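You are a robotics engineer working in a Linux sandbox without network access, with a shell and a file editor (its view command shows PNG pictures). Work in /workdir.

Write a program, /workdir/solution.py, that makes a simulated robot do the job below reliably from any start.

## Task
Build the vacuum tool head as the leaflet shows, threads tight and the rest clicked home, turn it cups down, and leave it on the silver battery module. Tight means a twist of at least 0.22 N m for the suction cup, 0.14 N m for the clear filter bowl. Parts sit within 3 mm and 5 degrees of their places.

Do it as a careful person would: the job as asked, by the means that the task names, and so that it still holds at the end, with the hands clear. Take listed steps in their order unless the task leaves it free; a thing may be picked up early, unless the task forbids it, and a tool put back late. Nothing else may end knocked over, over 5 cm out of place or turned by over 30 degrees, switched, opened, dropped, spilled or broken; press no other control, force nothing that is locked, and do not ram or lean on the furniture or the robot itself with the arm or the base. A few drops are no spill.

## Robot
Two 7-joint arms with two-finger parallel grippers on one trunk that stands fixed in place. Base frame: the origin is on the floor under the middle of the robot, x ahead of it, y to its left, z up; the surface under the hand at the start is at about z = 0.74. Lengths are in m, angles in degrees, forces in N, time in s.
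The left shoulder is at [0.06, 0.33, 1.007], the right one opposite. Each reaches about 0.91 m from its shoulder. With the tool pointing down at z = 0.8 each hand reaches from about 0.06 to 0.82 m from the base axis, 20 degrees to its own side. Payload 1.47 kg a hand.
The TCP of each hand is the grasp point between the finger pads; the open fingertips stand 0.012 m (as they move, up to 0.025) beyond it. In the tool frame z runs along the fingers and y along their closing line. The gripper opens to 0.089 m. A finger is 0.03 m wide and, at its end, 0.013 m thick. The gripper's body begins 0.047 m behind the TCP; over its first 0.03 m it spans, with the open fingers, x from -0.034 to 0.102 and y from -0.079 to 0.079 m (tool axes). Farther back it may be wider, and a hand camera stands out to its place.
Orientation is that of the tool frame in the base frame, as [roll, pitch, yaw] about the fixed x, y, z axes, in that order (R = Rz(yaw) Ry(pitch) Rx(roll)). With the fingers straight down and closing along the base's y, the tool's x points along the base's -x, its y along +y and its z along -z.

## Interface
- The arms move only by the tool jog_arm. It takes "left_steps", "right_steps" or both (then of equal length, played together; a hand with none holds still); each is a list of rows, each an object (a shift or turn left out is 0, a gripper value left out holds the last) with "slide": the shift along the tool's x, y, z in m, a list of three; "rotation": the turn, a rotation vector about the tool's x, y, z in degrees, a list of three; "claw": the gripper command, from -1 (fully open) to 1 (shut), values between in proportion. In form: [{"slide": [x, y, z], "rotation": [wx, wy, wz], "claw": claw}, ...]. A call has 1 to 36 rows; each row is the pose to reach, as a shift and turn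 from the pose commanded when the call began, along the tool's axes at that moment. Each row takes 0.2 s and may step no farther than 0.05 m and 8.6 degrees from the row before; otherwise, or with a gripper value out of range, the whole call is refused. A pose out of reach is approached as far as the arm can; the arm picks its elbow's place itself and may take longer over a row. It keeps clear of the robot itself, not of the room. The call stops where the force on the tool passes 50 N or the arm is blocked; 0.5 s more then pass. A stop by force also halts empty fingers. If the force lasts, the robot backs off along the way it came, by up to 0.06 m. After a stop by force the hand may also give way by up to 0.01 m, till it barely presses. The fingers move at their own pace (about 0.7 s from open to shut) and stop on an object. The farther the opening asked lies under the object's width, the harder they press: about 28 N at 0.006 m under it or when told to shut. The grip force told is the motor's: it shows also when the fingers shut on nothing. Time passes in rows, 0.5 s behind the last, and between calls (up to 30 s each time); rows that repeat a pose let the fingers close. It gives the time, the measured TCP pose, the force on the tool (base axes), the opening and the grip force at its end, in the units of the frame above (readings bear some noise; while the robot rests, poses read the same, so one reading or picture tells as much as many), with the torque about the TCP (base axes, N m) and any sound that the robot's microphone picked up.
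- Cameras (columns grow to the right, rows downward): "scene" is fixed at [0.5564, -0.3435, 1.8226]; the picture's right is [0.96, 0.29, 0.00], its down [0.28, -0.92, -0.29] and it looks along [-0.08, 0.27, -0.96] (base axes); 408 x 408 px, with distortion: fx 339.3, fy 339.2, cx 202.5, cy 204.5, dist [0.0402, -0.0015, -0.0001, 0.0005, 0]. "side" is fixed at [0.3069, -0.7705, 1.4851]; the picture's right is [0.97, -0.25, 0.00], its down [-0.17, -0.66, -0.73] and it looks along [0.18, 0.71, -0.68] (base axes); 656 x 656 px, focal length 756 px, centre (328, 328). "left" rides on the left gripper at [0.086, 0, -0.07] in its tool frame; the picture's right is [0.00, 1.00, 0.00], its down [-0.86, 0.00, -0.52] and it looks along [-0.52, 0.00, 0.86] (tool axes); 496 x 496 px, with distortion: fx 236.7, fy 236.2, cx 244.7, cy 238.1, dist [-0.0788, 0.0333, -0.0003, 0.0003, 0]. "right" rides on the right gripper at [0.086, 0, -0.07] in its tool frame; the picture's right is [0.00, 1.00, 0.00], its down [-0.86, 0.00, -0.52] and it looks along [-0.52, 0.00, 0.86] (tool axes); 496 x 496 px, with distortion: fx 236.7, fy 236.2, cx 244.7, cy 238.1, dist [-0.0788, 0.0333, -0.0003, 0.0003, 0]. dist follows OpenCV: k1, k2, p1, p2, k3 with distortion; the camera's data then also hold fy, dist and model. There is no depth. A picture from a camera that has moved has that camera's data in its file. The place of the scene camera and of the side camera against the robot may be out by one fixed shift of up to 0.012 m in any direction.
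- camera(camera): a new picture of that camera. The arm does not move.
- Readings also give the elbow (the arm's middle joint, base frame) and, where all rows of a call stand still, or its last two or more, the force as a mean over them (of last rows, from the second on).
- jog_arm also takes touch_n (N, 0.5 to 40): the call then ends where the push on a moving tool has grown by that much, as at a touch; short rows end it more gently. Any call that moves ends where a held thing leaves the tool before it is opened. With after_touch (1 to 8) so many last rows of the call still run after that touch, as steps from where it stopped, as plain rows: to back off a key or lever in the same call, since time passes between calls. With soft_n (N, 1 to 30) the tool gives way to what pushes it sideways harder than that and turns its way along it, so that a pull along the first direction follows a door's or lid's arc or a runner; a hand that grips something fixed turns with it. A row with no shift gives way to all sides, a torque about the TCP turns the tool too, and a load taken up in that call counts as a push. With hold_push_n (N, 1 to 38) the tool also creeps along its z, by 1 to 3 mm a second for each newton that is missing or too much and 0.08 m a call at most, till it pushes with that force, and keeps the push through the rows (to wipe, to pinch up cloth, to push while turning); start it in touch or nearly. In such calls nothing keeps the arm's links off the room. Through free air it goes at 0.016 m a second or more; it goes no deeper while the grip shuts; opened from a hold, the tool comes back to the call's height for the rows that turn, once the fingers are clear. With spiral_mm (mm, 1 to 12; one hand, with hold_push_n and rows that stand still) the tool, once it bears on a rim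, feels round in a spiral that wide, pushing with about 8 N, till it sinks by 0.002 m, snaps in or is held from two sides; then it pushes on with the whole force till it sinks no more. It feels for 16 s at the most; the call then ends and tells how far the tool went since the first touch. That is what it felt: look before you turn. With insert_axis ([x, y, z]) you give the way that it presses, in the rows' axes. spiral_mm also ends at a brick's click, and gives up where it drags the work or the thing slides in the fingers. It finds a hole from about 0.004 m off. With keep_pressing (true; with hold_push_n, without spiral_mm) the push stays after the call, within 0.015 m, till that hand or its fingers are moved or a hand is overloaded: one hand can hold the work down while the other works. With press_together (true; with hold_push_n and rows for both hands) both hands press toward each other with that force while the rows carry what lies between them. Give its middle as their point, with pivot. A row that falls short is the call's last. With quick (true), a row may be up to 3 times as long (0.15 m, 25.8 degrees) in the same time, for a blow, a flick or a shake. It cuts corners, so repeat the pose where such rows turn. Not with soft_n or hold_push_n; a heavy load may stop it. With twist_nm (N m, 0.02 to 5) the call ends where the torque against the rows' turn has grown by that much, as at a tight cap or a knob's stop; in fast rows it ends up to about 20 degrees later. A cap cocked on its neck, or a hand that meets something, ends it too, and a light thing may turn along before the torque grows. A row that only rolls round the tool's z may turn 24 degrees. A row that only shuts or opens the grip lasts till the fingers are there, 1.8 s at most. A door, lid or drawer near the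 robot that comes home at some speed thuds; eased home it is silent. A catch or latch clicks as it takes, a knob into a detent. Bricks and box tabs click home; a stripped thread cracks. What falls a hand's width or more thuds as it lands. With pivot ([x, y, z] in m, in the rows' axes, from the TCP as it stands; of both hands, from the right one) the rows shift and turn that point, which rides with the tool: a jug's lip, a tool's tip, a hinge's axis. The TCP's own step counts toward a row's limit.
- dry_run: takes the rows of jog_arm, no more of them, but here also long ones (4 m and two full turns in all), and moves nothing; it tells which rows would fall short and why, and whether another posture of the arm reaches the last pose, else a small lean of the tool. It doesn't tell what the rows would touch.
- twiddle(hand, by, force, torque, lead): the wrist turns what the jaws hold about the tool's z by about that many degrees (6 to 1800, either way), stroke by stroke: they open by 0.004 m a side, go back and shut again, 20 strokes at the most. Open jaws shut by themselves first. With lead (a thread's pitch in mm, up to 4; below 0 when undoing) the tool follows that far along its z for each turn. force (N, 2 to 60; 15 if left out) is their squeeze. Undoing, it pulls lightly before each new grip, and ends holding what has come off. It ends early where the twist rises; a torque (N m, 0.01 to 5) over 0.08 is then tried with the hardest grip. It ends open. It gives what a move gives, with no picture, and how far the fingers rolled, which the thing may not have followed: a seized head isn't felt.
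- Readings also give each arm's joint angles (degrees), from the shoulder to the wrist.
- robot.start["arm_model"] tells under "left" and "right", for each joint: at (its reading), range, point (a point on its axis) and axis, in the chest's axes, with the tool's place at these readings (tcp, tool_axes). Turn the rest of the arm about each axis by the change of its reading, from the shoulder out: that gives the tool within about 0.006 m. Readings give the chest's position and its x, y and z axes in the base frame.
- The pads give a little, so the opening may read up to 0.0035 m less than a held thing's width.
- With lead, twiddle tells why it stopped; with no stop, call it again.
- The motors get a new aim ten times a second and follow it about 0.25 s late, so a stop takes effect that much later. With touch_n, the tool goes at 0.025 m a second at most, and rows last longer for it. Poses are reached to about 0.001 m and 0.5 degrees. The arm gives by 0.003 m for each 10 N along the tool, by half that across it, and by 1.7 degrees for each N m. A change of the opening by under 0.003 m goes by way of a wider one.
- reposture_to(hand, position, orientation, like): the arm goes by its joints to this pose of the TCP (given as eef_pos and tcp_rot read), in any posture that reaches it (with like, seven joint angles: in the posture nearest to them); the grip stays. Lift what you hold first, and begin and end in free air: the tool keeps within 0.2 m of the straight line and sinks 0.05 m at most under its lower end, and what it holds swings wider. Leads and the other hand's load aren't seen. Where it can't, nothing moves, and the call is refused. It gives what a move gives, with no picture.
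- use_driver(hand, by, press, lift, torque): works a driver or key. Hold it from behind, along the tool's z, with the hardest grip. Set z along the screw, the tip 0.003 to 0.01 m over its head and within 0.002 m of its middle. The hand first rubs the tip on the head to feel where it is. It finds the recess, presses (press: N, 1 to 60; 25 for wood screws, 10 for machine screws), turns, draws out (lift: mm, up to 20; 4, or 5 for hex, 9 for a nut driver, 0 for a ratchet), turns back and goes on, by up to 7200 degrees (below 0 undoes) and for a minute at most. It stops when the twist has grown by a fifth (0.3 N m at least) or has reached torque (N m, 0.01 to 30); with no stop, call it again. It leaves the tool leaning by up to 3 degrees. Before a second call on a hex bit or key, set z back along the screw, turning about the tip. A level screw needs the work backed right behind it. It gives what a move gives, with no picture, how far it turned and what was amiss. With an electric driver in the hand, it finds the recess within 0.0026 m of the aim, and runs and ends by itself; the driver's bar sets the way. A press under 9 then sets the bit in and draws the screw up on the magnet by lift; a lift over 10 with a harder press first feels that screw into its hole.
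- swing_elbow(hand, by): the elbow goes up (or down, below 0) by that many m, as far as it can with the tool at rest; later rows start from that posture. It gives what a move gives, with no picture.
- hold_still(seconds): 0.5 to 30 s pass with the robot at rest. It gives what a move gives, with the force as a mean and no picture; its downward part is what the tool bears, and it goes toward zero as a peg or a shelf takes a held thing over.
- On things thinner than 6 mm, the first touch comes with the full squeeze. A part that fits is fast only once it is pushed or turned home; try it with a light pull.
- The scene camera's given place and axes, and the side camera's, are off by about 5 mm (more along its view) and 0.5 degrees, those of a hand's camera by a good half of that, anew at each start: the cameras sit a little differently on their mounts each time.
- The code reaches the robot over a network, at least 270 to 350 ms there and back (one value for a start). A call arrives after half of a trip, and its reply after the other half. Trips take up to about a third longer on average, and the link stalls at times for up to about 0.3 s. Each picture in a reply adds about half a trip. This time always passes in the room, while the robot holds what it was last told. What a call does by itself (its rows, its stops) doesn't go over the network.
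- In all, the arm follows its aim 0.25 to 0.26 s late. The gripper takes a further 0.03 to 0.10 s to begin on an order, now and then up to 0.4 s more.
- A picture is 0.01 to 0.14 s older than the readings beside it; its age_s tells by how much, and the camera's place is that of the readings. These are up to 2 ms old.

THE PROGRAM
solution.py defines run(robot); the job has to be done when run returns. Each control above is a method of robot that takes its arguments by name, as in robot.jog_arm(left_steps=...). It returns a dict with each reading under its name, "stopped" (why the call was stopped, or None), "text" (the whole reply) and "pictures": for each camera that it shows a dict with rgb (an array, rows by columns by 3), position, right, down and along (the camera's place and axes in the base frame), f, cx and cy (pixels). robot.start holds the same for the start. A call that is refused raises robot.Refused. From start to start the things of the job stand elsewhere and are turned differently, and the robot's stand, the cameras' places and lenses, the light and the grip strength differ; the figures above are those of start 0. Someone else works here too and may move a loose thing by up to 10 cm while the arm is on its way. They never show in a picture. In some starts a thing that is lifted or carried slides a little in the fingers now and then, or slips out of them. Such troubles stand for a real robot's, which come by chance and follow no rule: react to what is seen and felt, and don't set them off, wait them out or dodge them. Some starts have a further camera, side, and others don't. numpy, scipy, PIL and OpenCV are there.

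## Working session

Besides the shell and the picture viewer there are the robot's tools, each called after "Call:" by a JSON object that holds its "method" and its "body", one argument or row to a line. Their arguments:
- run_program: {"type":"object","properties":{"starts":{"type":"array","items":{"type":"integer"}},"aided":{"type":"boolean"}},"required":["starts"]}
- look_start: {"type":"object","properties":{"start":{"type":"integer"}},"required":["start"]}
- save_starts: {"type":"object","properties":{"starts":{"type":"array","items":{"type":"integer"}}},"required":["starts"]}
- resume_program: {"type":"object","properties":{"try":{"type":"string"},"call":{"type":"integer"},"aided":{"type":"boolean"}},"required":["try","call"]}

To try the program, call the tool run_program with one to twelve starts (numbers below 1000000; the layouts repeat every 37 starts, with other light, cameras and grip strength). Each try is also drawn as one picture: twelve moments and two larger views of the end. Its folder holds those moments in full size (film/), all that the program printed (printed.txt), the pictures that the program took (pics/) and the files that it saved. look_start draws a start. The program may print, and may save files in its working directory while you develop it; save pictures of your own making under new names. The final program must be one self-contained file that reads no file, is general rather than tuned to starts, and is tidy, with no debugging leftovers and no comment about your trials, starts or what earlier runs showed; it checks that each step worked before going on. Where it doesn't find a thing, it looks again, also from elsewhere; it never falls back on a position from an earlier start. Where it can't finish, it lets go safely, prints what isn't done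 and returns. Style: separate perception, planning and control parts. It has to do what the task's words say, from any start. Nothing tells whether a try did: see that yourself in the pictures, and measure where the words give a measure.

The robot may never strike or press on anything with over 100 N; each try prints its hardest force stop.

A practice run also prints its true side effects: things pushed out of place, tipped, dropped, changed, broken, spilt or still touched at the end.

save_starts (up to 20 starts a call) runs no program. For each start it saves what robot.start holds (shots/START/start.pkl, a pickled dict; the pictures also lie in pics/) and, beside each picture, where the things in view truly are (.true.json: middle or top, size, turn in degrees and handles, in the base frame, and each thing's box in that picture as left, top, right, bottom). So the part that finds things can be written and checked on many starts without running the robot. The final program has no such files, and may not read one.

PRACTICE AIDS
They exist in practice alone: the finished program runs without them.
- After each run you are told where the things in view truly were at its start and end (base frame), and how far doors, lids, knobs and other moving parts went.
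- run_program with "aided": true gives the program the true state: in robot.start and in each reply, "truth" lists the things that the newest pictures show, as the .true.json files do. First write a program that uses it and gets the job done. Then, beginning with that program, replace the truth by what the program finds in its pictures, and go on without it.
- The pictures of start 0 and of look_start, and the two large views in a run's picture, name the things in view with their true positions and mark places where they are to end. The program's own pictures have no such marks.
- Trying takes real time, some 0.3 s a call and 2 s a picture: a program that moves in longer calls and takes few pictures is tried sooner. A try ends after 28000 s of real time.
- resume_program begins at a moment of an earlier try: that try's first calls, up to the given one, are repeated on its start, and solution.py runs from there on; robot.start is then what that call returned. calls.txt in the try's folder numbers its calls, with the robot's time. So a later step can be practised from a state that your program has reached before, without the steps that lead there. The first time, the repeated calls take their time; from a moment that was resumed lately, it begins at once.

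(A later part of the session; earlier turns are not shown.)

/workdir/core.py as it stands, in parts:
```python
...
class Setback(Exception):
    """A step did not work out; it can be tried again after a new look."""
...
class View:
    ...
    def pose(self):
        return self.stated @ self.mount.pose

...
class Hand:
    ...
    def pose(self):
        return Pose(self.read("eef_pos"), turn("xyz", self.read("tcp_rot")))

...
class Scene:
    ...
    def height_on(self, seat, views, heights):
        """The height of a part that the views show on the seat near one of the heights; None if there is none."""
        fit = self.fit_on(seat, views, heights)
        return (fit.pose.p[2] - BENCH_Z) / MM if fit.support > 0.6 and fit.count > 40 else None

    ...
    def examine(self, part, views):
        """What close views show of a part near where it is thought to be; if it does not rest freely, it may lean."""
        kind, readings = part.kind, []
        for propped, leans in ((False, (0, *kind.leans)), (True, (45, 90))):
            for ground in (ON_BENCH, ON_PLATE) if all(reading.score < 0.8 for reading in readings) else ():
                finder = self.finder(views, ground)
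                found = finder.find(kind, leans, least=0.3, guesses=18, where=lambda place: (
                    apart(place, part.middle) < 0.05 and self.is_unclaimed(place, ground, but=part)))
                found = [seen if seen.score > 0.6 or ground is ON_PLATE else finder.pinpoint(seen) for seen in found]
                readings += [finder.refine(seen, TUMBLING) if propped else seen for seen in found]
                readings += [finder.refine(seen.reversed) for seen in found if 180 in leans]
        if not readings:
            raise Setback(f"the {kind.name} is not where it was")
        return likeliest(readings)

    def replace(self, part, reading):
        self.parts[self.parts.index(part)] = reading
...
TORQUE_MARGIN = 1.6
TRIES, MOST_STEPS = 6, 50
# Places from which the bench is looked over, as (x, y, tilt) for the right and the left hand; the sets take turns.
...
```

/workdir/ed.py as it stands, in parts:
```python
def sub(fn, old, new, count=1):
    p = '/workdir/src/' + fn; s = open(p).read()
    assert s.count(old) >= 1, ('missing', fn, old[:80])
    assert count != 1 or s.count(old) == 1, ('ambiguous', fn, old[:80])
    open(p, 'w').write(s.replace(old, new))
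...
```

```bash
cd /workdir && grep -H '# sits' runs/0[123]*/trace.txt | python -c "
import sys,re,collections
import numpy as np
d=collections.defaultdict(list)
for l in sys.stdin:
    m=re.match(r'runs/(\S+)/trace.txt:\s*# sits (.*?) \[(.*?)\] \[(.*?)\] (\S+) (\d+)',l)
    if not m: continue
    if len(m[4].split())==3: d[m[2]].append((float(m[5]),int(m[6]),m[1],m[3].split()[-1]))
for k,v in d.items():
    print(k,sorted(v))
"; grep -h SETBACK runs/0[123]*/trace.txt | sed 's/stopped in row [0-9]*//' | cut -c1-110 | sort | uniq -c | sort -rn | head -50
```

```text
white filter [(0.17, 483, '032_start194', '34.25'), (0.19, 484, '032_start194', '36.16'), (0.2, 483, '032_start194', '36.62'), (0.22, 484, '032_start194', '32.28'), (0.37, 372, '030_start154', '28.72'), (0.45, 366, '030_start174', '27.65'), (0.45, 366, '030_start174', '27.66'), (0.5, 360, '030_start174', '25.64'), (0.5, 366, '030_start174', '27.58'), (0.52, 366, '030_start174', '26.81'), (0.87, 484, '032_start189', '33.83'), (0.9, 483, '032_start189', '34.42')]
red spacer [(0.11, 435, '031_start183', '24.25'), (0.12, 419, '031_start186', '24.72'), (0.12, 566, '032_start189', '28.43'), (0.16, 410, '030_start163', '23.93'), (0.16, 436, '032_start189', '24.59'), (0.2, 443, '031_start180', '27.25'), (0.28, 552, '030_start163', '29.56')]
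suction cup [(0.11, 565, '032_start197', '76.65'), (0.12, 560, '032_start197', '76.09'), (0.12, 567, '032_start197', '72.4'), (0.12, 575, '030_start167', '75.02'), (0.12, 577, '032_start197', '72.48'), (0.12, 579, '032_start197', '72.87'), (0.13, 624, '030_start167', '76.13'), (0.14, 620, '030_start167', '76.89'), (0.14, 624, '030_start167', '76.49'), (0.14, 626, '030_start167', '76.37'), (0.15, 626, '030_start167', '76.09'), (0.26, 552, '030_start166', '67.85')]
orange tipped sensor [(0.3, 364, '030_start176', '27.'), (0.34, 425, '031_start183', '36.76'), (0.35, 364, '031_start184', '26.69'), (0.36, 418, '031_start184', '36.39'), (0.4, 376, '031_start184', '28.7'), (0.42, 420, '031_start187', '36.66'), (0.44, 327, '031_start182', '20.24'), (0.44, 366, '031_start187', '27.44'), (0.44, 419, '031_start187', '36.84'), (0.45, 325, '031_start182', '20.65'), (0.47, 339, '031_start182', '21.4'), (0.49, 320, '031_start182', '18.2')]
yellow ejector [(0.23, 571, '031_start180', '27.77'), (0.65, 163, '032_start191', '28.93'), (0.66, 164, '032_start191', '28.23'), (0.68, 161, '032_start191', '28.63'), (0.69, 162, '032_start191', '28.63'), (0.69, 164, '032_start191', '27.94')]
black silencer [(0.42, 291, '032_start188', '51.88'), (0.43, 279, '032_start196', '49.4'), (0.44, 285, '032_start188', '51.02'), (0.44, 285, '032_start196', '50.45'), (0.46, 378, '032_start188', '51.83'), (0.47, 279, '032_start196', '49.38'), (0.48, 291, '032_start188', '52.37'), (0.49, 297, '032_start188', '52.3')]
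     57    # SETBACK the held thing left the tool (staged)
     45    # SETBACK staged
     26    # SETBACK the held thing left the tool (on purpose)
     20    # SETBACK no white filter is to be seen
     17    # SETBACK the left hand did not get there: it fell short
     17    # SETBACK reposture_to was refused: it found no way there; nothing moved
     14    # SETBACK the fingers of the left hand met something
     13    # SETBACK the right hand did not get there:  (right hand): the held thing left the tool; the commanded pose
     13    # SETBACK the head is not to be seen
     13    # SETBACK the fingers could not get around the fallen orange tipped sensor
     12    # SETBACK the white filter is not where it was
     10    # SETBACK the frame is not to be seen
     10    # SETBACK the fingers of the right hand met something
     10    # SETBACK the fingers could not get around the fallen red spacer
     10    # SETBACK the fingers cannot get at the fallen red spacer
      9    # SETBACK the yellow ejector is not where it was
      8    # SETBACK the left hand did not get there:  (left hand): the held thing left the tool; the commanded pose i
      8    # SETBACK no black silencer is to be seen
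      6    # SETBACK there is no way to the seat of the red spacer
      6    # SETBACK the suction cup is not where it was
      6    # SETBACK the suction cup does not go in
      6    # SETBACK the orange tipped sensor is not where it was
      6    # SETBACK no suction cup is to be seen
      5    # SETBACK the white filter does not go in
      5    # SETBACK the right hand did not get there: it fell short
      5    # SETBACK the clear filter bowl does not go in
      5    # SETBACK no clear filter bowl is to be seen
      4    # SETBACK the red spacer is not where it was
      4    # SETBACK the left hand shut to 0 mm instead of 40
      4    # SETBACK the clear filter bowl is not where it was
      4    # SETBACK no white filter can be reached
      3    # SETBACK the red spacer sits askew in the fingers
      3    # SETBACK the red spacer has moved
      3    # SETBACK the left hand shut to 0 mm instead of 18
      2    # SETBACK the yellow ejector does not go in
      2    # SETBACK the suction cup sits askew in the fingers
      2    # SETBACK the left hand was stopped on its way up:  (left hand): the held thing left the tool; the commande
      2    # SETBACK no yellow ejector can be reached
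      2    # SETBACK jog_arm was refused: row 1 steps farther than a row can; nothing moved
      1    # SETBACK there is no room to turn the suction cup
      1    # SETBACK the yellow ejector cannot be reached
      1    # SETBACK the white filter sits askew in the fingers
      1    # SETBACK the thread of the clear filter bowl has not caught
      1    # SETBACK the right hand was stopped on its way up:  (right hand): the held thing left the tool; the comman
      1    # SETBACK the red spacer does not stay upright
      1    # SETBACK the module is not to be seen
      1    # SETBACK the left hand shut to 20 mm instead of 35
      1    # SETBACK the fingers met something at the clear filter bowl
      1    # SETBACK the fingers met something at the black silencer
      1    # SETBACK the fingers cannot get at the fallen orange tipped sensor
```

```bash
cd /workdir && cat > _e.py <<'EOF'
from ed import *
sub(F, '''        """What close views show of a part near where it is thought to be; if it does not rest freely, it may lean."""
''', '''        """What close views show of a part near where it is thought to be; if it does not rest freely, it may lean.
        The way that it was thought to point decides a near tie."""
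''')
sub(F, '''            raise Setback(f"the {kind.name} is not where it was")
''', '''            raise Setback(f"the {kind.name} is not where it was")
        for reading in readings:
            reading.evidence *= 1.15 if reading.pose.R[:, 2] @ part.pose.R[:, 2] > 0.9 else 1
''')
sub(F, "if fit.support > 0.6 and fit.count > 40 else None", "if fit.support > 0.55 and fit.count > 40 else None")
sub(G, "TRIES, MOST_STEPS = 6, 50", "TRIES, MOST_STEPS = 7, 55")
EOF
python _e.py && ./build.sh && cp core8.py solution.py && python lint.py core.py | grep -v 'unused local\|unknown attr'; cat build.sh; cat e16_body.py; export OMP_NUM_THREADS=1 OPENBLAS_NUM_THREADS=1; time python t_exam.py all | tail -8
```

```text
unused globals ['run']
long lines []
#!/bin/bash
# build.sh [experiment file]: src -> core.py (no DEV lines); solution.py = src + experiment + dev harness
cd /workdir; cat src/[a-g]_*.py > _dev.py; grep -v '# DEV$' _dev.py > core.py; cat _dev.py $1 devtail.py > solution.py; python3 -m py_compile solution.py


def experiment(robot):
    job = Job(robot); scene = job.scene; rng = np.random.default_rng(int(robot.start['left_eef_pos'][0] * 1e4))
    take, bring, armed, count = job.take, job.bring, [False], [0]
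    def taking(pick):
        take(pick); armed[0] = count[0] < 6 and rng.random() < (0.4 if pick.part.upright else 0.12) and job.link.readings['clock'] < 2000
    def bringing(goal):
        if armed[0]:
            armed[0] = False; count[0] += 1; grip = job.grip; hand = grip.hand
            route = skimming(hand.route(goal), grip, scene.obstacles())
            route = line(hand.aim, route[0], 0.015)[2:] + route[1:] + line(route[-1], goal, 0.01)
            k = 1 + int(rng.uniform(0, 1) * max(len(route) - 2, 1)); hand.follow(route[:k])
            note('DROP PART', grip.kind.name, grip.pose.p * 1000)
            hand.follow(route[k:k + 5] or [hand.aim], grip.width + 0.008); hand.set_opening(0)
            raise Setback('staged')
        bring(goal)
    job.take, job.bring = taking, bringing
    advance = job.advance
    def advancing():
        if job.link.readings['clock'] > 2500 or scene.seats[-1].height: raise StopIteration
        advance()
    job.advance = advancing
    try: job.do()
    except Setback as reason: print(f"Giving up, as {reason}.")
    except StopIteration: print('end', bool(scene.seats[-1].height))
    job.leave()
171 bad 2 mean time 4.0
70 30/176:222  sensor true 90 z748 lean 90 err 20.8 s0.86 ev 88 3s
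145 31/186:212  sensor true 90 z748 lean 89 err 2.5 s0.81 ev 76 7s
real	5m57.418s
user	11m21.035s
sys	0m2.798s
```

```bash
cd /workdir && cp core.py core9.py && rm -rf src_core9 && cp -r src src_core9 && cp core9.py solution.py
```

```text
(no output)
```

Call:
{"method": "run_program", "body": {
  "starts": [200,201,202,203,204,205,206,207,208,209,210,211]
}}

```text
start 200: the program ran to its end; ended at 1789 s after 805 calls; force stops 0; side effects: none; picture: runs/033_start200/film.png
truly, at the start (base frame, m): silver battery module top [0.51, -0.3, 0.837], turned -90.0 degrees; tool head frame middle [0.404, -0.009, 0.778], turned 75.0 degrees; red spacer middle [0.662, 0.007, 0.76], turned -74.0 degrees; red spacer middle [0.599, 0.132, 0.76], turned -42.0 degrees; red spacer middle [0.348, 0.255, 0.76], turned -116.0 degrees; red spacer middle [0.395, 0.214, 0.76], turned 163.0 degrees; white filter middle [0.564, 0.196, 0.752], turned 148.0 degrees; suction cup middle [0.598, -0.09, 0.758], turned -111.0 degrees; suction cup middle [0.595, 0.333, 0.758], turned 84.0 degrees; suction cup middle [0.469, 0.402, 0.758], turned 119.0 degrees; suction cup middle [0.384, 0.15, 0.758], turned 176.0 degrees; clear filter bowl middle [0.748, -0.016, 0.759], turned -33.0 degrees; yellow ejector middle [0.562, 0.006, 0.757], turned -128.0 degrees; black silencer middle [0.433, 0.143, 0.752], turned 127.0 degrees; orange tipped sensor middle [0.544, -0.036, 0.758], turned -68.0 degrees; orange tipped sensor middle [0.574, 0.277, 0.758], turned 2.0 degrees
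truly, at the end (base frame, m): silver battery module top [0.51, -0.3, 0.837], turned -90.0 degrees; tool head frame middle [0.511, -0.298, 0.902], turned -90.0 degrees; red spacer middle [0.477, -0.216, 0.893], turned 84.0 degrees; red spacer middle [0.544, -0.38, 0.893], turned 20.0 degrees; red spacer middle [0.477, -0.381, 0.893], turned 126.0 degrees; red spacer middle [0.545, -0.216, 0.893], turned -147.0 degrees; white filter middle [0.511, -0.273, 0.892], turned -129.0 degrees; suction cup middle [0.477, -0.216, 0.855], turned -30.0 degrees; suction cup middle [0.545, -0.38, 0.855], turned 164.0 degrees; suction cup middle [0.477, -0.38, 0.855], turned -95.0 degrees; suction cup middle [0.545, -0.216, 0.855], turned 57.0 degrees; clear filter bowl middle [0.511, -0.272, 0.894], turned -125.0 degrees; yellow ejector middle [0.511, -0.334, 0.895], turned 60.0 degrees; black silencer middle [0.511, -0.334, 0.874], turned -128.0 degrees; orange tipped sensor middle [0.548, -0.307, 0.895], turned 76.0 degrees; orange tipped sensor middle [0.474, -0.307, 0.895], turned -7.0 degrees
Trying again, as the left hand shut to 0 mm instead of 40.
Trying again, as the fingers of the right hand met something.
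The head is built and stands on the module.

start 201: the program ran to its end; ended at 1475 s after 709 calls; force stops 0; side effects: none; picture: runs/033_start201/film.png
truly, at the start (base frame, m): silver battery module top [0.56, -0.2, 0.837], turned -90.0 degrees; tool head frame middle [0.421, 0.072, 0.778], turned -88.0 degrees; red spacer middle [0.65, 0.277, 0.76], turned 48.0 degrees; red spacer middle [0.475, 0.211, 0.76], turned 173.0 degrees; red spacer middle [0.586, 0.147, 0.76], turned -92.0 degrees; red spacer middle [0.506, 0.258, 0.76], turned -26.0 degrees; white filter middle [0.548, -0.018, 0.752], turned 1.0 degrees; suction cup middle [0.549, 0.078, 0.758], turned 68.0 degrees; suction cup middle [0.622, 0.4, 0.758], turned -136.0 degrees; suction cup middle [0.686, 0.171, 0.758], turned 39.0 degrees; suction cup middle [0.58, 0.221, 0.758], turned 51.0 degrees; clear filter bowl middle [0.672, 0.089, 0.759], turned 115.0 degrees; yellow ejector middle [0.622, 0.044, 0.757], turned 108.0 degrees; black silencer middle [0.75, 0.266, 0.752], turned 151.0 degrees; orange tipped sensor middle [0.65, 0.227, 0.758], turned 114.0 degrees; orange tipped sensor middle [0.555, 0.284, 0.758], turned 16.0 degrees
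truly, at the end (base frame, m): silver battery module top [0.56, -0.2, 0.837], turned -90.0 degrees; tool head frame middle [0.561, -0.2, 0.902], turned 90.0 degrees; red spacer middle [0.595, -0.118, 0.893], turned -11.0 degrees; red spacer middle [0.527, -0.118, 0.893], turned -62.0 degrees; red spacer middle [0.527, -0.282, 0.893], turned 103.0 degrees; red spacer middle [0.595, -0.282, 0.893], turned 43.0 degrees; white filter middle [0.561, -0.227, 0.892], turned 48.0 degrees; suction cup middle [0.527, -0.282, 0.855], turned 161.0 degrees; suction cup middle [0.595, -0.118, 0.855], turned 71.0 degrees; suction cup middle [0.527, -0.118, 0.855], turned -140.0 degrees; suction cup middle [0.595, -0.282, 0.855], turned -173.0 degrees; clear filter bowl middle [0.561, -0.226, 0.894], turned 97.0 degrees; yellow ejector middle [0.561, -0.164, 0.895], turned -135.0 degrees; black silencer middle [0.561, -0.164, 0.874], turned -86.0 degrees; orange tipped sensor middle [0.598, -0.191, 0.895], turned -120.0 degrees; orange tipped sensor middle [0.524, -0.191, 0.895], turned 20.0 degrees
The head is built and stands on the module.

start 202: the program ran to its end; ended at 1678 s after 758 calls; force stops 0; side effects: none; picture: runs/033_start202/film.png
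truly, at the start (base frame, m): silver battery module top [0.61, -0.4, 0.837], turned -90.0 degrees; tool head frame middle [0.52, -0.109, 0.778], turned -100.0 degrees; red spacer middle [0.679, 0.182, 0.76], turned -11.0 degrees; red spacer middle [0.64, -0.018, 0.76], turned 75.0 degrees; red spacer middle [0.557, 0.115, 0.76], turned 161.0 degrees; red spacer middle [0.708, 0.0, 0.76], turned 38.0 degrees; white filter middle [0.479, 0.18, 0.752], turned -57.0 degrees; suction cup middle [0.746, 0.221, 0.758], turned -146.0 degrees; suction cup middle [0.834, 0.084, 0.758], turned -138.0 degrees; suction cup middle [0.678, -0.138, 0.758], turned 77.0 degrees; suction cup middle [0.752, -0.087, 0.758], turned 74.0 degrees; clear filter bowl middle [0.563, 0.164, 0.759], turned 16.0 degrees; yellow ejector middle [0.698, 0.13, 0.757], turned 143.0 degrees; black silencer middle [0.444, 0.038, 0.752], turned 37.0 degrees; orange tipped sensor middle [0.631, 0.131, 0.758], turned -2.0 degrees; orange tipped sensor middle [0.551, 0.035, 0.758], turned 18.0 degrees
truly, at the end (base frame, m): silver battery module top [0.61, -0.4, 0.837], turned -90.0 degrees; tool head frame middle [0.611, -0.399, 0.902], turned 90.0 degrees; red spacer middle [0.577, -0.318, 0.893], turned 77.0 degrees; red spacer middle [0.578, -0.482, 0.893], turned -80.0 degrees; red spacer middle [0.646, -0.481, 0.893], turned -161.0 degrees; red spacer middle [0.645, -0.317, 0.893], turned -4.0 degrees; white filter middle [0.611, -0.426, 0.892], turned 61.0 degrees; suction cup middle [0.646, -0.481, 0.855], turned 28.0 degrees; suction cup middle [0.645, -0.317, 0.855], turned 73.0 degrees; suction cup middle [0.578, -0.481, 0.855], turned 121.0 degrees; suction cup middle [0.577, -0.317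, 0.855], turned 87.0 degrees; clear filter bowl middle [0.611, -0.425, 0.894], turned 160.0 degrees; yellow ejector middle [0.611, -0.363, 0.895], turned -166.0 degrees; black silencer middle [0.611, -0.363, 0.874], turned -19.0 degrees; orange tipped sensor middle [0.648, -0.39, 0.895], turned -7.0 degrees; orange tipped sensor middle [0.574, -0.39, 0.895], turned -15.0 degrees
The head is built and stands on the module.

start 203: the program ran to its end; ended at 1569 s after 743 calls; force stops 0; side effects: none; picture: runs/033_start203/film.png
truly, at the start (base frame, m): silver battery module top [0.56, -0.4, 0.837], turned -90.0 degrees; tool head frame middle [0.444, -0.097, 0.778], turned 80.0 degrees; red spacer middle [0.54, -0.166, 0.76], turned 43.0 degrees; red spacer middle [0.588, 0.055, 0.76], turned 135.0 degrees; red spacer middle [0.404, 0.147, 0.76], turned -159.0 degrees; red spacer middle [0.581, 0.224, 0.76], turned -52.0 degrees; white filter middle [0.514, 0.227, 0.752], turned 11.0 degrees; suction cup middle [0.727, 0.215, 0.758], turned 71.0 degrees; suction cup middle [0.769, 0.046, 0.758], turned -30.0 degrees; suction cup middle [0.667, 0.038, 0.758], turned -86.0 degrees; suction cup middle [0.761, -0.072, 0.758], turned -37.0 degrees; clear filter bowl middle [0.659, -0.105, 0.759], turned 85.0 degrees; yellow ejector middle [0.626, 0.133, 0.757], turned -80.0 degrees; black silencer middle [0.547, 0.008, 0.752], turned -19.0 degrees; orange tipped sensor middle [0.539, -0.057, 0.758], turned -11.0 degrees; orange tipped sensor middle [0.634, -0.18, 0.758], turned 10.0 degrees
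truly, at the end (base frame, m): silver battery module top [0.56, -0.4, 0.837], turned -90.0 degrees; tool head frame middle [0.56, -0.4, 0.902], turned -90.0 degrees; red spacer middle [0.594, -0.318, 0.893], turned -54.0 degrees; red spacer middle [0.525, -0.318, 0.893], turned -136.0 degrees; red spacer middle [0.594, -0.482, 0.893], turned 169.0 degrees; red spacer middle [0.527, -0.483, 0.893], turned 71.0 degrees; white filter middle [0.56, -0.375, 0.892], turned 17.0 degrees; suction cup middle [0.526, -0.318, 0.855], turned -171.0 degrees; suction cup middle [0.595, -0.482, 0.855], turned -82.0 degrees; suction cup middle [0.594, -0.318, 0.855], turned -30.0 degrees; suction cup middle [0.527, -0.482, 0.855], turned -61.0 degrees; clear filter bowl middle [0.56, -0.374, 0.894], turned 100.0 degrees; yellow ejector middle [0.56, -0.436, 0.895], turned 66.0 degrees; black silencer middle [0.56, -0.436, 0.874], turned 62.0 degrees; orange tipped sensor middle [0.597, -0.409, 0.895], turned 27.0 degrees; orange tipped sensor middle [0.523, -0.409, 0.895], turned -40.0 degrees
The head is built and stands on the module.

start 204: the program ran to its end; ended at 1428 s after 701 calls; force stops 0; side effects: none; picture: runs/033_start204/film.png
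truly, at the start (base frame, m): silver battery module top [0.56, -0.3, 0.837], turned -90.0 degrees; tool head frame middle [0.49, 0.03, 0.778], turned -90.0 degrees; red spacer middle [0.586, -0.032, 0.76], turned 66.0 degrees; red spacer middle [0.403, 0.162, 0.76], turned -130.0 degrees; red spacer middle [0.633, 0.216, 0.76], turned -141.0 degrees; red spacer middle [0.585, 0.065, 0.76], turned -38.0 degrees; white filter middle [0.652, 0.015, 0.752], turned -81.0 degrees; suction cup middle [0.576, 0.297, 0.758], turned 140.0 degrees; suction cup middle [0.561, 0.21, 0.758], turned -64.0 degrees; suction cup middle [0.457, 0.36, 0.758], turned -82.0 degrees; suction cup middle [0.684, 0.098, 0.758], turned 128.0 degrees; clear filter bowl middle [0.591, -0.086, 0.759], turned 70.0 degrees; yellow ejector middle [0.398, 0.046, 0.757], turned 162.0 degrees; black silencer middle [0.694, -0.147, 0.752], turned -37.0 degrees; orange tipped sensor middle [0.464, -0.126, 0.758], turned -42.0 degrees; orange tipped sensor middle [0.588, 0.007, 0.758], turned -66.0 degrees
truly, at the end (base frame, m): silver battery module top [0.56, -0.3, 0.837], turned -90.0 degrees; tool head frame middle [0.561, -0.299, 0.902], turned 90.0 degrees; red spacer middle [0.527, -0.218, 0.893], turned -71.0 degrees; red spacer middle [0.596, -0.381, 0.893], turned 140.0 degrees; red spacer middle [0.595, -0.217, 0.893], turned 170.0 degrees; red spacer middle [0.528, -0.381, 0.893], turned 27.0 degrees; white filter middle [0.561, -0.326, 0.892], turned 62.0 degrees; suction cup middle [0.527, -0.217, 0.855], turned 156.0 degrees; suction cup middle [0.595, -0.381, 0.855], turned -62.0 degrees; suction cup middle [0.595, -0.217, 0.855], turned -6.0 degrees; suction cup middle [0.527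, -0.381, 0.855], turned 131.0 degrees; clear filter bowl middle [0.561, -0.325, 0.894], turned 145.0 degrees; yellow ejector middle [0.561, -0.263, 0.895], turned -142.0 degrees; black silencer middle [0.561, -0.263, 0.874], turned 16.0 degrees; orange tipped sensor middle [0.598, -0.29, 0.895], turned 131.0 degrees; orange tipped sensor middle [0.524, -0.29, 0.895], turned 117.0 degrees
The head is built and stands on the module.

start 205: the program ran to its end; ended at 1660 s after 750 calls; force stops 0; side effects: none; picture: runs/033_start205/film.png
truly, at the start (base frame, m): silver battery module top [0.61, -0.25, 0.837], turned -90.0 degrees; tool head frame middle [0.599, 0.051, 0.778], turned -1.0 degrees; red spacer middle [0.491, 0.214, 0.76], turned 4.0 degrees; red spacer middle [0.674, 0.367, 0.76], turned 7.0 degrees; red spacer middle [0.467, 0.298, 0.76], turned -17.0 degrees; red spacer middle [0.774, 0.417, 0.76], turned -172.0 degrees; white filter middle [0.528, 0.362, 0.752], turned -75.0 degrees; suction cup middle [0.754, 0.071, 0.758], turned 162.0 degrees; suction cup middle [0.669, 0.159, 0.758], turned 142.0 degrees; suction cup middle [0.726, 0.241, 0.758], turned -6.0 degrees; suction cup middle [0.595, 0.402, 0.758], turned -68.0 degrees; clear filter bowl middle [0.614, 0.275, 0.759], turned 65.0 degrees; yellow ejector middle [0.795, -0.067, 0.757], turned 158.0 degrees; black silencer middle [0.739, 0.348, 0.752], turned 77.0 degrees; orange tipped sensor middle [0.74, -0.102, 0.758], turned 52.0 degrees; orange tipped sensor middle [0.807, 0.009, 0.758], turned -85.0 degrees
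truly, at the end (base frame, m): silver battery module top [0.61, -0.25, 0.837], turned -90.0 degrees; tool head frame middle [0.611, -0.25, 0.902], turned 90.0 degrees; red spacer middle [0.578, -0.333, 0.893], turned 103.0 degrees; red spacer middle [0.577, -0.168, 0.893], turned 111.0 degrees; red spacer middle [0.645, -0.333, 0.893], turned 127.0 degrees; red spacer middle [0.645, -0.168, 0.893], turned -83.0 degrees; white filter middle [0.611, -0.277, 0.892], turned -159.0 degrees; suction cup middle [0.645, -0.168, 0.855], turned 158.0 degrees; suction cup middle [0.645, -0.332, 0.855], turned 146.0 degrees; suction cup middle [0.577, -0.332, 0.855], turned -11.0 degrees; suction cup middle [0.577, -0.168, 0.855], turned 65.0 degrees; clear filter bowl middle [0.611, -0.276, 0.894], turned -110.0 degrees; yellow ejector middle [0.611, -0.214, 0.895], turned 38.0 degrees; black silencer middle [0.611, -0.214, 0.874], turned 39.0 degrees; orange tipped sensor middle [0.648, -0.241, 0.895], turned -65.0 degrees; orange tipped sensor middle [0.574, -0.241, 0.895], turned -161.0 degrees
The head is built and stands on the module.

start 206: the program ran to its end; ended at 1667 s after 789 calls; force stops 0; side effects: none; picture: runs/033_start206/film.png
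truly, at the start (base frame, m): silver battery module top [0.61, -0.3, 0.837], turned -90.0 degrees; tool head frame middle [0.479, 0.051, 0.778], turned -88.0 degrees; red spacer middle [0.59, -0.005, 0.76], turned -28.0 degrees; red spacer middle [0.564, 0.261, 0.76], turned -82.0 degrees; red spacer middle [0.746, 0.254, 0.76], turned -164.0 degrees; red spacer middle [0.74, 0.143, 0.76], turned -24.0 degrees; white filter middle [0.628, 0.084, 0.752], turned -114.0 degrees; suction cup middle [0.678, 0.207, 0.758], turned 145.0 degrees; suction cup middle [0.758, 0.199, 0.758], turned -14.0 degrees; suction cup middle [0.495, 0.228, 0.758], turned -27.0 degrees; suction cup middle [0.665, 0.36, 0.758], turned -121.0 degrees; clear filter bowl middle [0.773, 0.064, 0.759], turned 13.0 degrees; yellow ejector middle [0.609, 0.194, 0.757], turned -85.0 degrees; black silencer middle [0.686, 0.13, 0.752], turned 5.0 degrees; orange tipped sensor middle [0.794, -0.128, 0.758], turned 51.0 degrees; orange tipped sensor middle [0.685, -0.078, 0.758], turned -68.0 degrees
truly, at the end (base frame, m): silver battery module top [0.61, -0.3, 0.837], turned -90.0 degrees; tool head frame middle [0.609, -0.3, 0.902], turned 90.0 degrees; red spacer middle [0.575, -0.382, 0.893], turned 9.0 degrees; red spacer middle [0.644, -0.381, 0.893], turned 96.0 degrees; red spacer middle [0.575, -0.219, 0.893], turned -161.0 degrees; red spacer middle [0.642, -0.218, 0.893], turned 108.0 degrees; white filter middle [0.609, -0.326, 0.892], turned 124.0 degrees; suction cup middle [0.644, -0.381, 0.855], turned 90.0 degrees; suction cup middle [0.642, -0.217, 0.855], turned -63.0 degrees; suction cup middle [0.576, -0.382, 0.855], turned -89.0 degrees; suction cup middle [0.574,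 -0.218, 0.855], turned 31.0 degrees; clear filter bowl middle [0.609, -0.326, 0.894], turned -145.0 degrees; yellow ejector middle [0.609, -0.264, 0.895], turned 71.0 degrees; black silencer middle [0.609, -0.264, 0.874], turned 13.0 degrees; orange tipped sensor middle [0.646, -0.29, 0.895], turned -77.0 degrees; orange tipped sensor middle [0.572, -0.291, 0.895], turned 85.0 degrees
Trying again, as the yellow ejector is not where it was.
The head is built and stands on the module.

start 207: the program ran to its end; ended at 1805 s after 831 calls; force stops 0; side effects: none; picture: runs/033_start207/film.png
truly, at the start (base frame, m): silver battery module top [0.51, -0.3, 0.837], turned -90.0 degrees; tool head frame middle [0.421, 0.012, 0.778], turned 80.0 degrees; red spacer middle [0.452, 0.322, 0.76], turned 72.0 degrees; red spacer middle [0.346, 0.178, 0.76], turned -171.0 degrees; red spacer middle [0.482, 0.264, 0.76], turned 106.0 degrees; red spacer middle [0.71, -0.109, 0.76], turned -146.0 degrees; white filter middle [0.432, 0.205, 0.752], turned -66.0 degrees; suction cup middle [0.572, 0.162, 0.758], turned -48.0 degrees; suction cup middle [0.59, 0.092, 0.758], turned 99.0 degrees; suction cup middle [0.562, 0.388, 0.758], turned 87.0 degrees; suction cup middle [0.578, 0.291, 0.758], turned -66.0 degrees; clear filter bowl middle [0.71, 0.135, 0.759], turned 107.0 degrees; yellow ejector middle [0.659, 0.277, 0.757], turned -7.0 degrees; black silencer middle [0.598, 0.026, 0.752], turned -126.0 degrees; orange tipped sensor middle [0.548, 0.0, 0.758], turned -30.0 degrees; orange tipped sensor middle [0.599, -0.092, 0.758], turned -68.0 degrees
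truly, at the end (base frame, m): silver battery module top [0.51, -0.3, 0.837], turned -90.0 degrees; tool head frame middle [0.51, -0.299, 0.902], turned -91.0 degrees; red spacer middle [0.478, -0.216, 0.893], turned -36.0 degrees; red spacer middle [0.546, -0.218, 0.893], turned -179.0 degrees; red spacer middle [0.543, -0.381, 0.893], turned -119.0 degrees; red spacer middle [0.475, -0.38, 0.893], turned 89.0 degrees; white filter middle [0.511, -0.274, 0.892], turned 62.0 degrees; suction cup middle [0.543, -0.382, 0.855], turned -85.0 degrees; suction cup middle [0.546, -0.218, 0.855], turned 144.0 degrees; suction cup middle [0.478, -0.216, 0.855], turned -172.0 degrees; suction cup middle [0.475, -0.38, 0.855], turned -51.0 degrees; clear filter bowl middle [0.511, -0.273, 0.894], turned 110.0 degrees; yellow ejector middle [0.51, -0.335, 0.895], turned -3.0 degrees; black silencer middle [0.51, -0.335, 0.874], turned 122.0 degrees; orange tipped sensor middle [0.547, -0.309, 0.895], turned 21.0 degrees; orange tipped sensor middle [0.473, -0.307, 0.895], turned 65.0 degrees
Trying again, as the left hand did not get there: stopped in row 7 (left hand): the held thing left the tool; the commanded pose is now the measured one.
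Trying again, as the fingers of the left hand met something.
The head is built and stands on the module.

start 208: the program ran to its end; ended at 1536 s after 724 calls; force stops 0; side effects: none; picture: runs/033_start208/film.png
truly, at the start (base frame, m): silver battery module top [0.56, -0.2, 0.837], turned -90.0 degrees; tool head frame middle [0.526, 0.097, 0.778], turned 83.0 degrees; red spacer middle [0.505, 0.472, 0.76], turned 32.0 degrees; red spacer middle [0.559, 0.348, 0.76], turned -136.0 degrees; red spacer middle [0.416, 0.096, 0.76], turned 164.0 degrees; red spacer middle [0.744, 0.324, 0.76], turned -52.0 degrees; white filter middle [0.417, 0.201, 0.752], turned -59.0 degrees; suction cup middle [0.412, 0.399, 0.758], turned -116.0 degrees; suction cup middle [0.782, 0.43, 0.758], turned 48.0 degrees; suction cup middle [0.635, 0.006, 0.758], turned -72.0 degrees; suction cup middle [0.71, 0.402, 0.758], turned -79.0 degrees; clear filter bowl middle [0.52, 0.251, 0.759], turned 24.0 degrees; yellow ejector middle [0.609, 0.281, 0.757], turned -41.0 degrees; black silencer middle [0.461, 0.237, 0.752], turned 129.0 degrees; orange tipped sensor middle [0.708, -0.009, 0.758], turned -174.0 degrees; orange tipped sensor middle [0.68, 0.302, 0.758], turned 157.0 degrees
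truly, at the end (base frame, m): silver battery module top [0.56, -0.2, 0.837], turned -90.0 degrees; tool head frame middle [0.561, -0.199, 0.902], turned -90.0 degrees; red spacer middle [0.595, -0.117, 0.893], turned 7.0 degrees; red spacer middle [0.595, -0.281, 0.893], turned 134.0 degrees; red spacer middle [0.527, -0.117, 0.893], turned -176.0 degrees; red spacer middle [0.527, -0.281, 0.893], turned 56.0 degrees; white filter middle [0.561, -0.174, 0.892], turned 57.0 degrees; suction cup middle [0.595, -0.117, 0.855], turned 16.0 degrees; suction cup middle [0.527, -0.281, 0.855], turned -167.0 degrees; suction cup middle [0.527, -0.117, 0.855], turned -86.0 degrees; suction cup middle [0.595, -0.281, 0.855], turned -41.0 degrees; clear filter bowl middle [0.561, -0.173, 0.894], turned -171.0 degrees; yellow ejector middle [0.561, -0.235, 0.895], turned 35.0 degrees; black silencer middle [0.561, -0.235, 0.874], turned -134.0 degrees; orange tipped sensor middle [0.524, -0.208, 0.895], turned 158.0 degrees; orange tipped sensor middle [0.598, -0.208, 0.895], turned -168.0 degrees
The head is built and stands on the module.

start 209: the program ran to its end; ended at 2064 s after 922 calls; force stops 0; side effects: none; picture: runs/033_start209/film.png
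truly, at the start (base frame, m): silver battery module top [0.61, -0.4, 0.837], turned -90.0 degrees; tool head frame middle [0.554, -0.055, 0.778], turned -86.0 degrees; red spacer middle [0.687, -0.057, 0.76], turned 76.0 degrees; red spacer middle [0.472, 0.121, 0.76], turned 15.0 degrees; red spacer middle [0.562, 0.143, 0.76], turned 89.0 degrees; red spacer middle [0.553, 0.258, 0.76], turned 71.0 degrees; white filter middle [0.749, -0.084, 0.752], turned -84.0 degrees; suction cup middle [0.778, 0.189, 0.758], turned -135.0 degrees; suction cup middle [0.66, 0.126, 0.758], turned 22.0 degrees; suction cup middle [0.517, 0.308, 0.758], turned -5.0 degrees; suction cup middle [0.675, 0.316, 0.758], turned 85.0 degrees; clear filter bowl middle [0.455, -0.056, 0.759], turned 60.0 degrees; yellow ejector middle [0.765, 0.058, 0.757], turned -65.0 degrees; black silencer middle [0.635, 0.19, 0.752], turned -93.0 degrees; orange tipped sensor middle [0.6, 0.074, 0.758], turned -122.0 degrees; orange tipped sensor middle [0.652, 0.0, 0.758], turned -108.0 degrees
truly, at the end (base frame, m): silver battery module top [0.61, -0.4, 0.837], turned -90.0 degrees; tool head frame middle [0.61, -0.4, 0.902], turned 90.0 degrees; red spacer middle [0.644, -0.318, 0.893], turned -130.0 degrees; red spacer middle [0.644, -0.482, 0.893], turned -28.0 degrees; red spacer middle [0.576, -0.482, 0.893], turned -94.0 degrees; red spacer middle [0.576, -0.318, 0.893], turned -82.0 degrees; white filter middle [0.61, -0.426, 0.892], turned -15.0 degrees; suction cup middle [0.644, -0.317, 0.855], turned 19.0 degrees; suction cup middle [0.645, -0.481, 0.855], turned -160.0 degrees; suction cup middle [0.577, -0.482, 0.855], turned -115.0 degrees; suction cup middle [0.576, -0.318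, 0.855], turned 171.0 degrees; clear filter bowl middle [0.61, -0.426, 0.894], turned 170.0 degrees; yellow ejector middle [0.61, -0.364, 0.895], turned 103.0 degrees; black silencer middle [0.61, -0.364, 0.874], turned 95.0 degrees; orange tipped sensor middle [0.647, -0.39, 0.895], turned 108.0 degrees; orange tipped sensor middle [0.573, -0.391, 0.895], turned 122.0 degrees
Trying again, as the right hand did not get there: stopped in row 1 (right hand): the held thing left the tool; the commanded pose is now the measured one.
Trying again, as the white filter is no longer in the hand.
Trying again, as the left hand did not get there: stopped in row 1 (left hand): the held thing left the tool; the commanded pose is now the measured one.
The head is built and stands on the module.

start 210: the program ran to its end; ended at 1722 s after 815 calls; force stops 0; side effects: none; picture: runs/033_start210/film.png
truly, at the start (base frame, m): silver battery module top [0.56, -0.35, 0.837], turned -90.0 degrees; tool head frame middle [0.449, -0.07, 0.778], turned 97.0 degrees; red spacer middle [0.502, 0.228, 0.76], turned -114.0 degrees; red spacer middle [0.447, 0.09, 0.76], turned -86.0 degrees; red spacer middle [0.742, 0.194, 0.76], turned -41.0 degrees; red spacer middle [0.58, 0.233, 0.76], turned -170.0 degrees; white filter middle [0.596, -0.14, 0.752], turned 100.0 degrees; suction cup middle [0.519, 0.348, 0.758], turned 51.0 degrees; suction cup middle [0.571, 0.083, 0.758], turned -154.0 degrees; suction cup middle [0.653, 0.309, 0.758], turned -36.0 degrees; suction cup middle [0.741, 0.048, 0.758], turned -165.0 degrees; clear filter bowl middle [0.66, 0.142, 0.759], turned -35.0 degrees; yellow ejector middle [0.743, -0.143, 0.757], turned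 -131.0 degrees; black silencer middle [0.657, 0.043, 0.752], turned 125.0 degrees; orange tipped sensor middle [0.576, 0.013, 0.758], turned -69.0 degrees; orange tipped sensor middle [0.712, -0.015, 0.758], turned -109.0 degrees
truly, at the end (base frame, m): silver battery module top [0.56, -0.35, 0.837], turned -90.0 degrees; tool head frame middle [0.562, -0.35, 0.902], turned -90.0 degrees; red spacer middle [0.527, -0.269, 0.893], turned 160.0 degrees; red spacer middle [0.596, -0.269, 0.893], turned 108.0 degrees; red spacer middle [0.527, -0.432, 0.893], turned 79.0 degrees; red spacer middle [0.596, -0.432, 0.893], turned -119.0 degrees; white filter middle [0.562, -0.325, 0.892], turned -129.0 degrees; suction cup middle [0.596, -0.268, 0.855], turned -126.0 degrees; suction cup middle [0.528, -0.432, 0.855], turned -96.0 degrees; suction cup middle [0.528, -0.268, 0.855], turned -20.0 degrees; suction cup middle [0.596, -0.432, 0.855], turned 52.0 degrees; clear filter bowl middle [0.562, -0.324, 0.894], turned -87.0 degrees; yellow ejector middle [0.562, -0.386, 0.895], turned 142.0 degrees; black silencer middle [0.562, -0.386, 0.874], turned -101.0 degrees; orange tipped sensor middle [0.599, -0.359, 0.895], turned 85.0 degrees; orange tipped sensor middle [0.525, -0.359, 0.895], turned 84.0 degrees
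Trying again, as the suction cup is not where it was.
The head is built and stands on the module.

start 211: the program ran to its end; ended at 1775 s after 829 calls; force stops 0; side effects: none; picture: runs/033_start211/film.png
truly, at the start (base frame, m): silver battery module top [0.61, -0.35, 0.837], turned -90.0 degrees; tool head frame middle [0.54, -0.02, 0.778], turned -90.0 degrees; red spacer middle [0.469, 0.238, 0.76], turned -102.0 degrees; red spacer middle [0.745, 0.052, 0.76], turned -136.0 degrees; red spacer middle [0.65, 0.262, 0.76], turned 57.0 degrees; red spacer middle [0.596, 0.12, 0.76], turned 120.0 degrees; white filter middle [0.448, -0.151, 0.752], turned -90.0 degrees; suction cup middle [0.715, -0.061, 0.758], turned -34.0 degrees; suction cup middle [0.829, 0.19, 0.758], turned 180.0 degrees; suction cup middle [0.659, 0.161, 0.758], turned 67.0 degrees; suction cup middle [0.505, 0.295, 0.758], turned 50.0 degrees; clear filter bowl middle [0.637, 0.32, 0.759], turned -51.0 degrees; yellow ejector middle [0.744, -0.001, 0.757], turned -122.0 degrees; black silencer middle [0.464, -0.01, 0.752], turned 101.0 degrees; orange tipped sensor middle [0.627, -0.019, 0.758], turned 4.0 degrees; orange tipped sensor middle [0.792, -0.161, 0.758], turned -70.0 degrees
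truly, at the end (base frame, m): silver battery module top [0.61, -0.35, 0.837], turned -90.0 degrees; tool head frame middle [0.61, -0.351, 0.902], turned 91.0 degrees; red spacer middle [0.576, -0.433, 0.893], turned 119.0 degrees; red spacer middle [0.643, -0.269, 0.893], turned 151.0 degrees; red spacer middle [0.575, -0.269, 0.893], turned 10.0 degrees; red spacer middle [0.644, -0.433, 0.893], turned -115.0 degrees; white filter middle [0.61, -0.378, 0.892], turned 58.0 degrees; suction cup middle [0.575, -0.27, 0.855], turned -85.0 degrees; suction cup middle [0.643, -0.269, 0.855], turned 178.0 degrees; suction cup middle [0.577, -0.434, 0.855], turned -166.0 degrees; suction cup middle [0.645, -0.433, 0.855], turned -161.0 degrees; clear filter bowl middle [0.61, -0.377, 0.894], turned -74.0 degrees; yellow ejector middle [0.609, -0.315, 0.895], turned 43.0 degrees; black silencer middle [0.609, -0.315, 0.874], turned -74.0 degrees; orange tipped sensor middle [0.573, -0.343, 0.895], turned 12.0 degrees; orange tipped sensor middle [0.647, -0.342, 0.895], turned 39.0 degrees
Trying again, as the suction cup is not where it was.
Trying again, as the left hand did not get there: it fell short.
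The head is built and stands on the module.
```

```bash
cd /workdir && cp core9.py solution.py && ls runs/033_start200 && head -c 1500 runs/033_start200/calls.txt && cat t_png.py && cat runs/033_start200/printed.txt
```

```text
calls.txt
film
film.png
pics
printed.txt
solution.py
1 4.0 s jog_arm
2 5.2 s jog_arm
3 9.1 s reposture_to
4 13.1 s jog_arm
5 16.9 s reposture_to
6 19.4 s jog_arm
7 19.7 s camera
8 23.4 s jog_arm
9 23.9 s camera
10 29.0 s jog_arm
11 31.3 s jog_arm
12 31.9 s camera
13 34.4 s jog_arm
14 34.7 s camera
15 37.4 s jog_arm
16 37.7 s camera
17 44.1 s jog_arm
18 44.5 s camera
19 48.4 s jog_arm
20 48.8 s camera
21 52.6 s jog_arm
22 53.0 s camera
23 58.5 s jog_arm
24 59.8 s jog_arm
25 64.7 s jog_arm
26 65.9 s jog_arm
27 66.3 s camera
28 71.0 s jog_arm
29 71.4 s camera
30 76.1 s jog_arm
31 76.5 s camera
32 102.8 s jog_arm
33 105.5 s jog_arm
34 105.9 s dry_run
35 109.5 s jog_arm
36 114.0 s jog_arm
37 114.3 s camera
38 118.6 s jog_arm
39 120.2 s jog_arm
40 120.8 s dry_run
41 122.8 s jog_arm
42 125.7 s jog_arm
43 126.9 s jog_arm
44 127.3 s camera
45 130.0 s jog_arm
46 131.4 s jog_arm
47 132.7 s jog_arm
48 134.6 s jog_arm
49 136.0 s jog_arm
50 139.4 s jog_arm
51 140.7 s jog_arm
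52 143.2 s jog_arm
53 143.6 s camera
54 145.4 s dry_run
55 148.7 s jog_arm
56 153.0 s jog_arm
57 153.4 s camera
58 157.5 s jog_arm
59 159.7 s jog_arm
60 160.3 s dry_run
61 162.2 s jog_arm
62 164.8 s jog_arm
63 166.2 s jog_arm
64 170.2 s jog_arm
65 171.5 s jog_arm
66 174.1 s jog_arm
67 174.9 s dry_run
68 176.6 s jog_arm
69 180.7 s jog_arm
70 181.2 s camera
71 185.6 s jog_arm
72 187.0 s jog_arm
73 187.6 s dry_run
74 189.6 s jog_arm
75 193.7 s jog_arm
76 194.8 s jog_arm
77 195.9 s jog_arm
78 196.3 s camera
79 199.0 s jog_arm
80 203.2 s jog_arm
81 206.7 s jog_arm
82 208.4 s import sys,glob
from dev_util import *
# usage: RUN START n1 n2 ... [full]   (call numbers as in calls.txt)
def picfiles(run,st):
    d='runs/%03d_start%s'%(run,st)
    calls=[int(l.split()[0]) for l in open(d+'/calls.txt') if 'camera' in l]
    fs=sorted((f for f in glob.glob(d+'/pics/*.png') if '/000_' not in f),key=lambda f:int(f.split('/')[-1].split('_')[0]))
    return dict(zip(calls,fs))
if __name__=='__main__':
  full='full' in sys.argv; ims=[]; F=picfiles(int(sys.argv[1]),sys.argv[2])
  for n in [a for a in sys.argv[3:] if a.isdigit()]:
    im=cv2.imread(F[int(n)])[...,::-1]
    im=im.copy() if full else cv2.resize(im[150:350,145:345],None,fx=2,fy=2,interpolation=cv2.INTER_CUBIC)
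    im=gam(im,0.8); cv2.putText(im,n,(5,20),0,.7,(255,255,0),2); ims.append(im)
  save('v/a.png',grid(ims,min(3 if full else 4,len(ims))))
Trying again, as the left hand shut to 0 mm instead of 40.
Trying again, as the fingers of the right hand met something.
The head is built and stands on the module.
```

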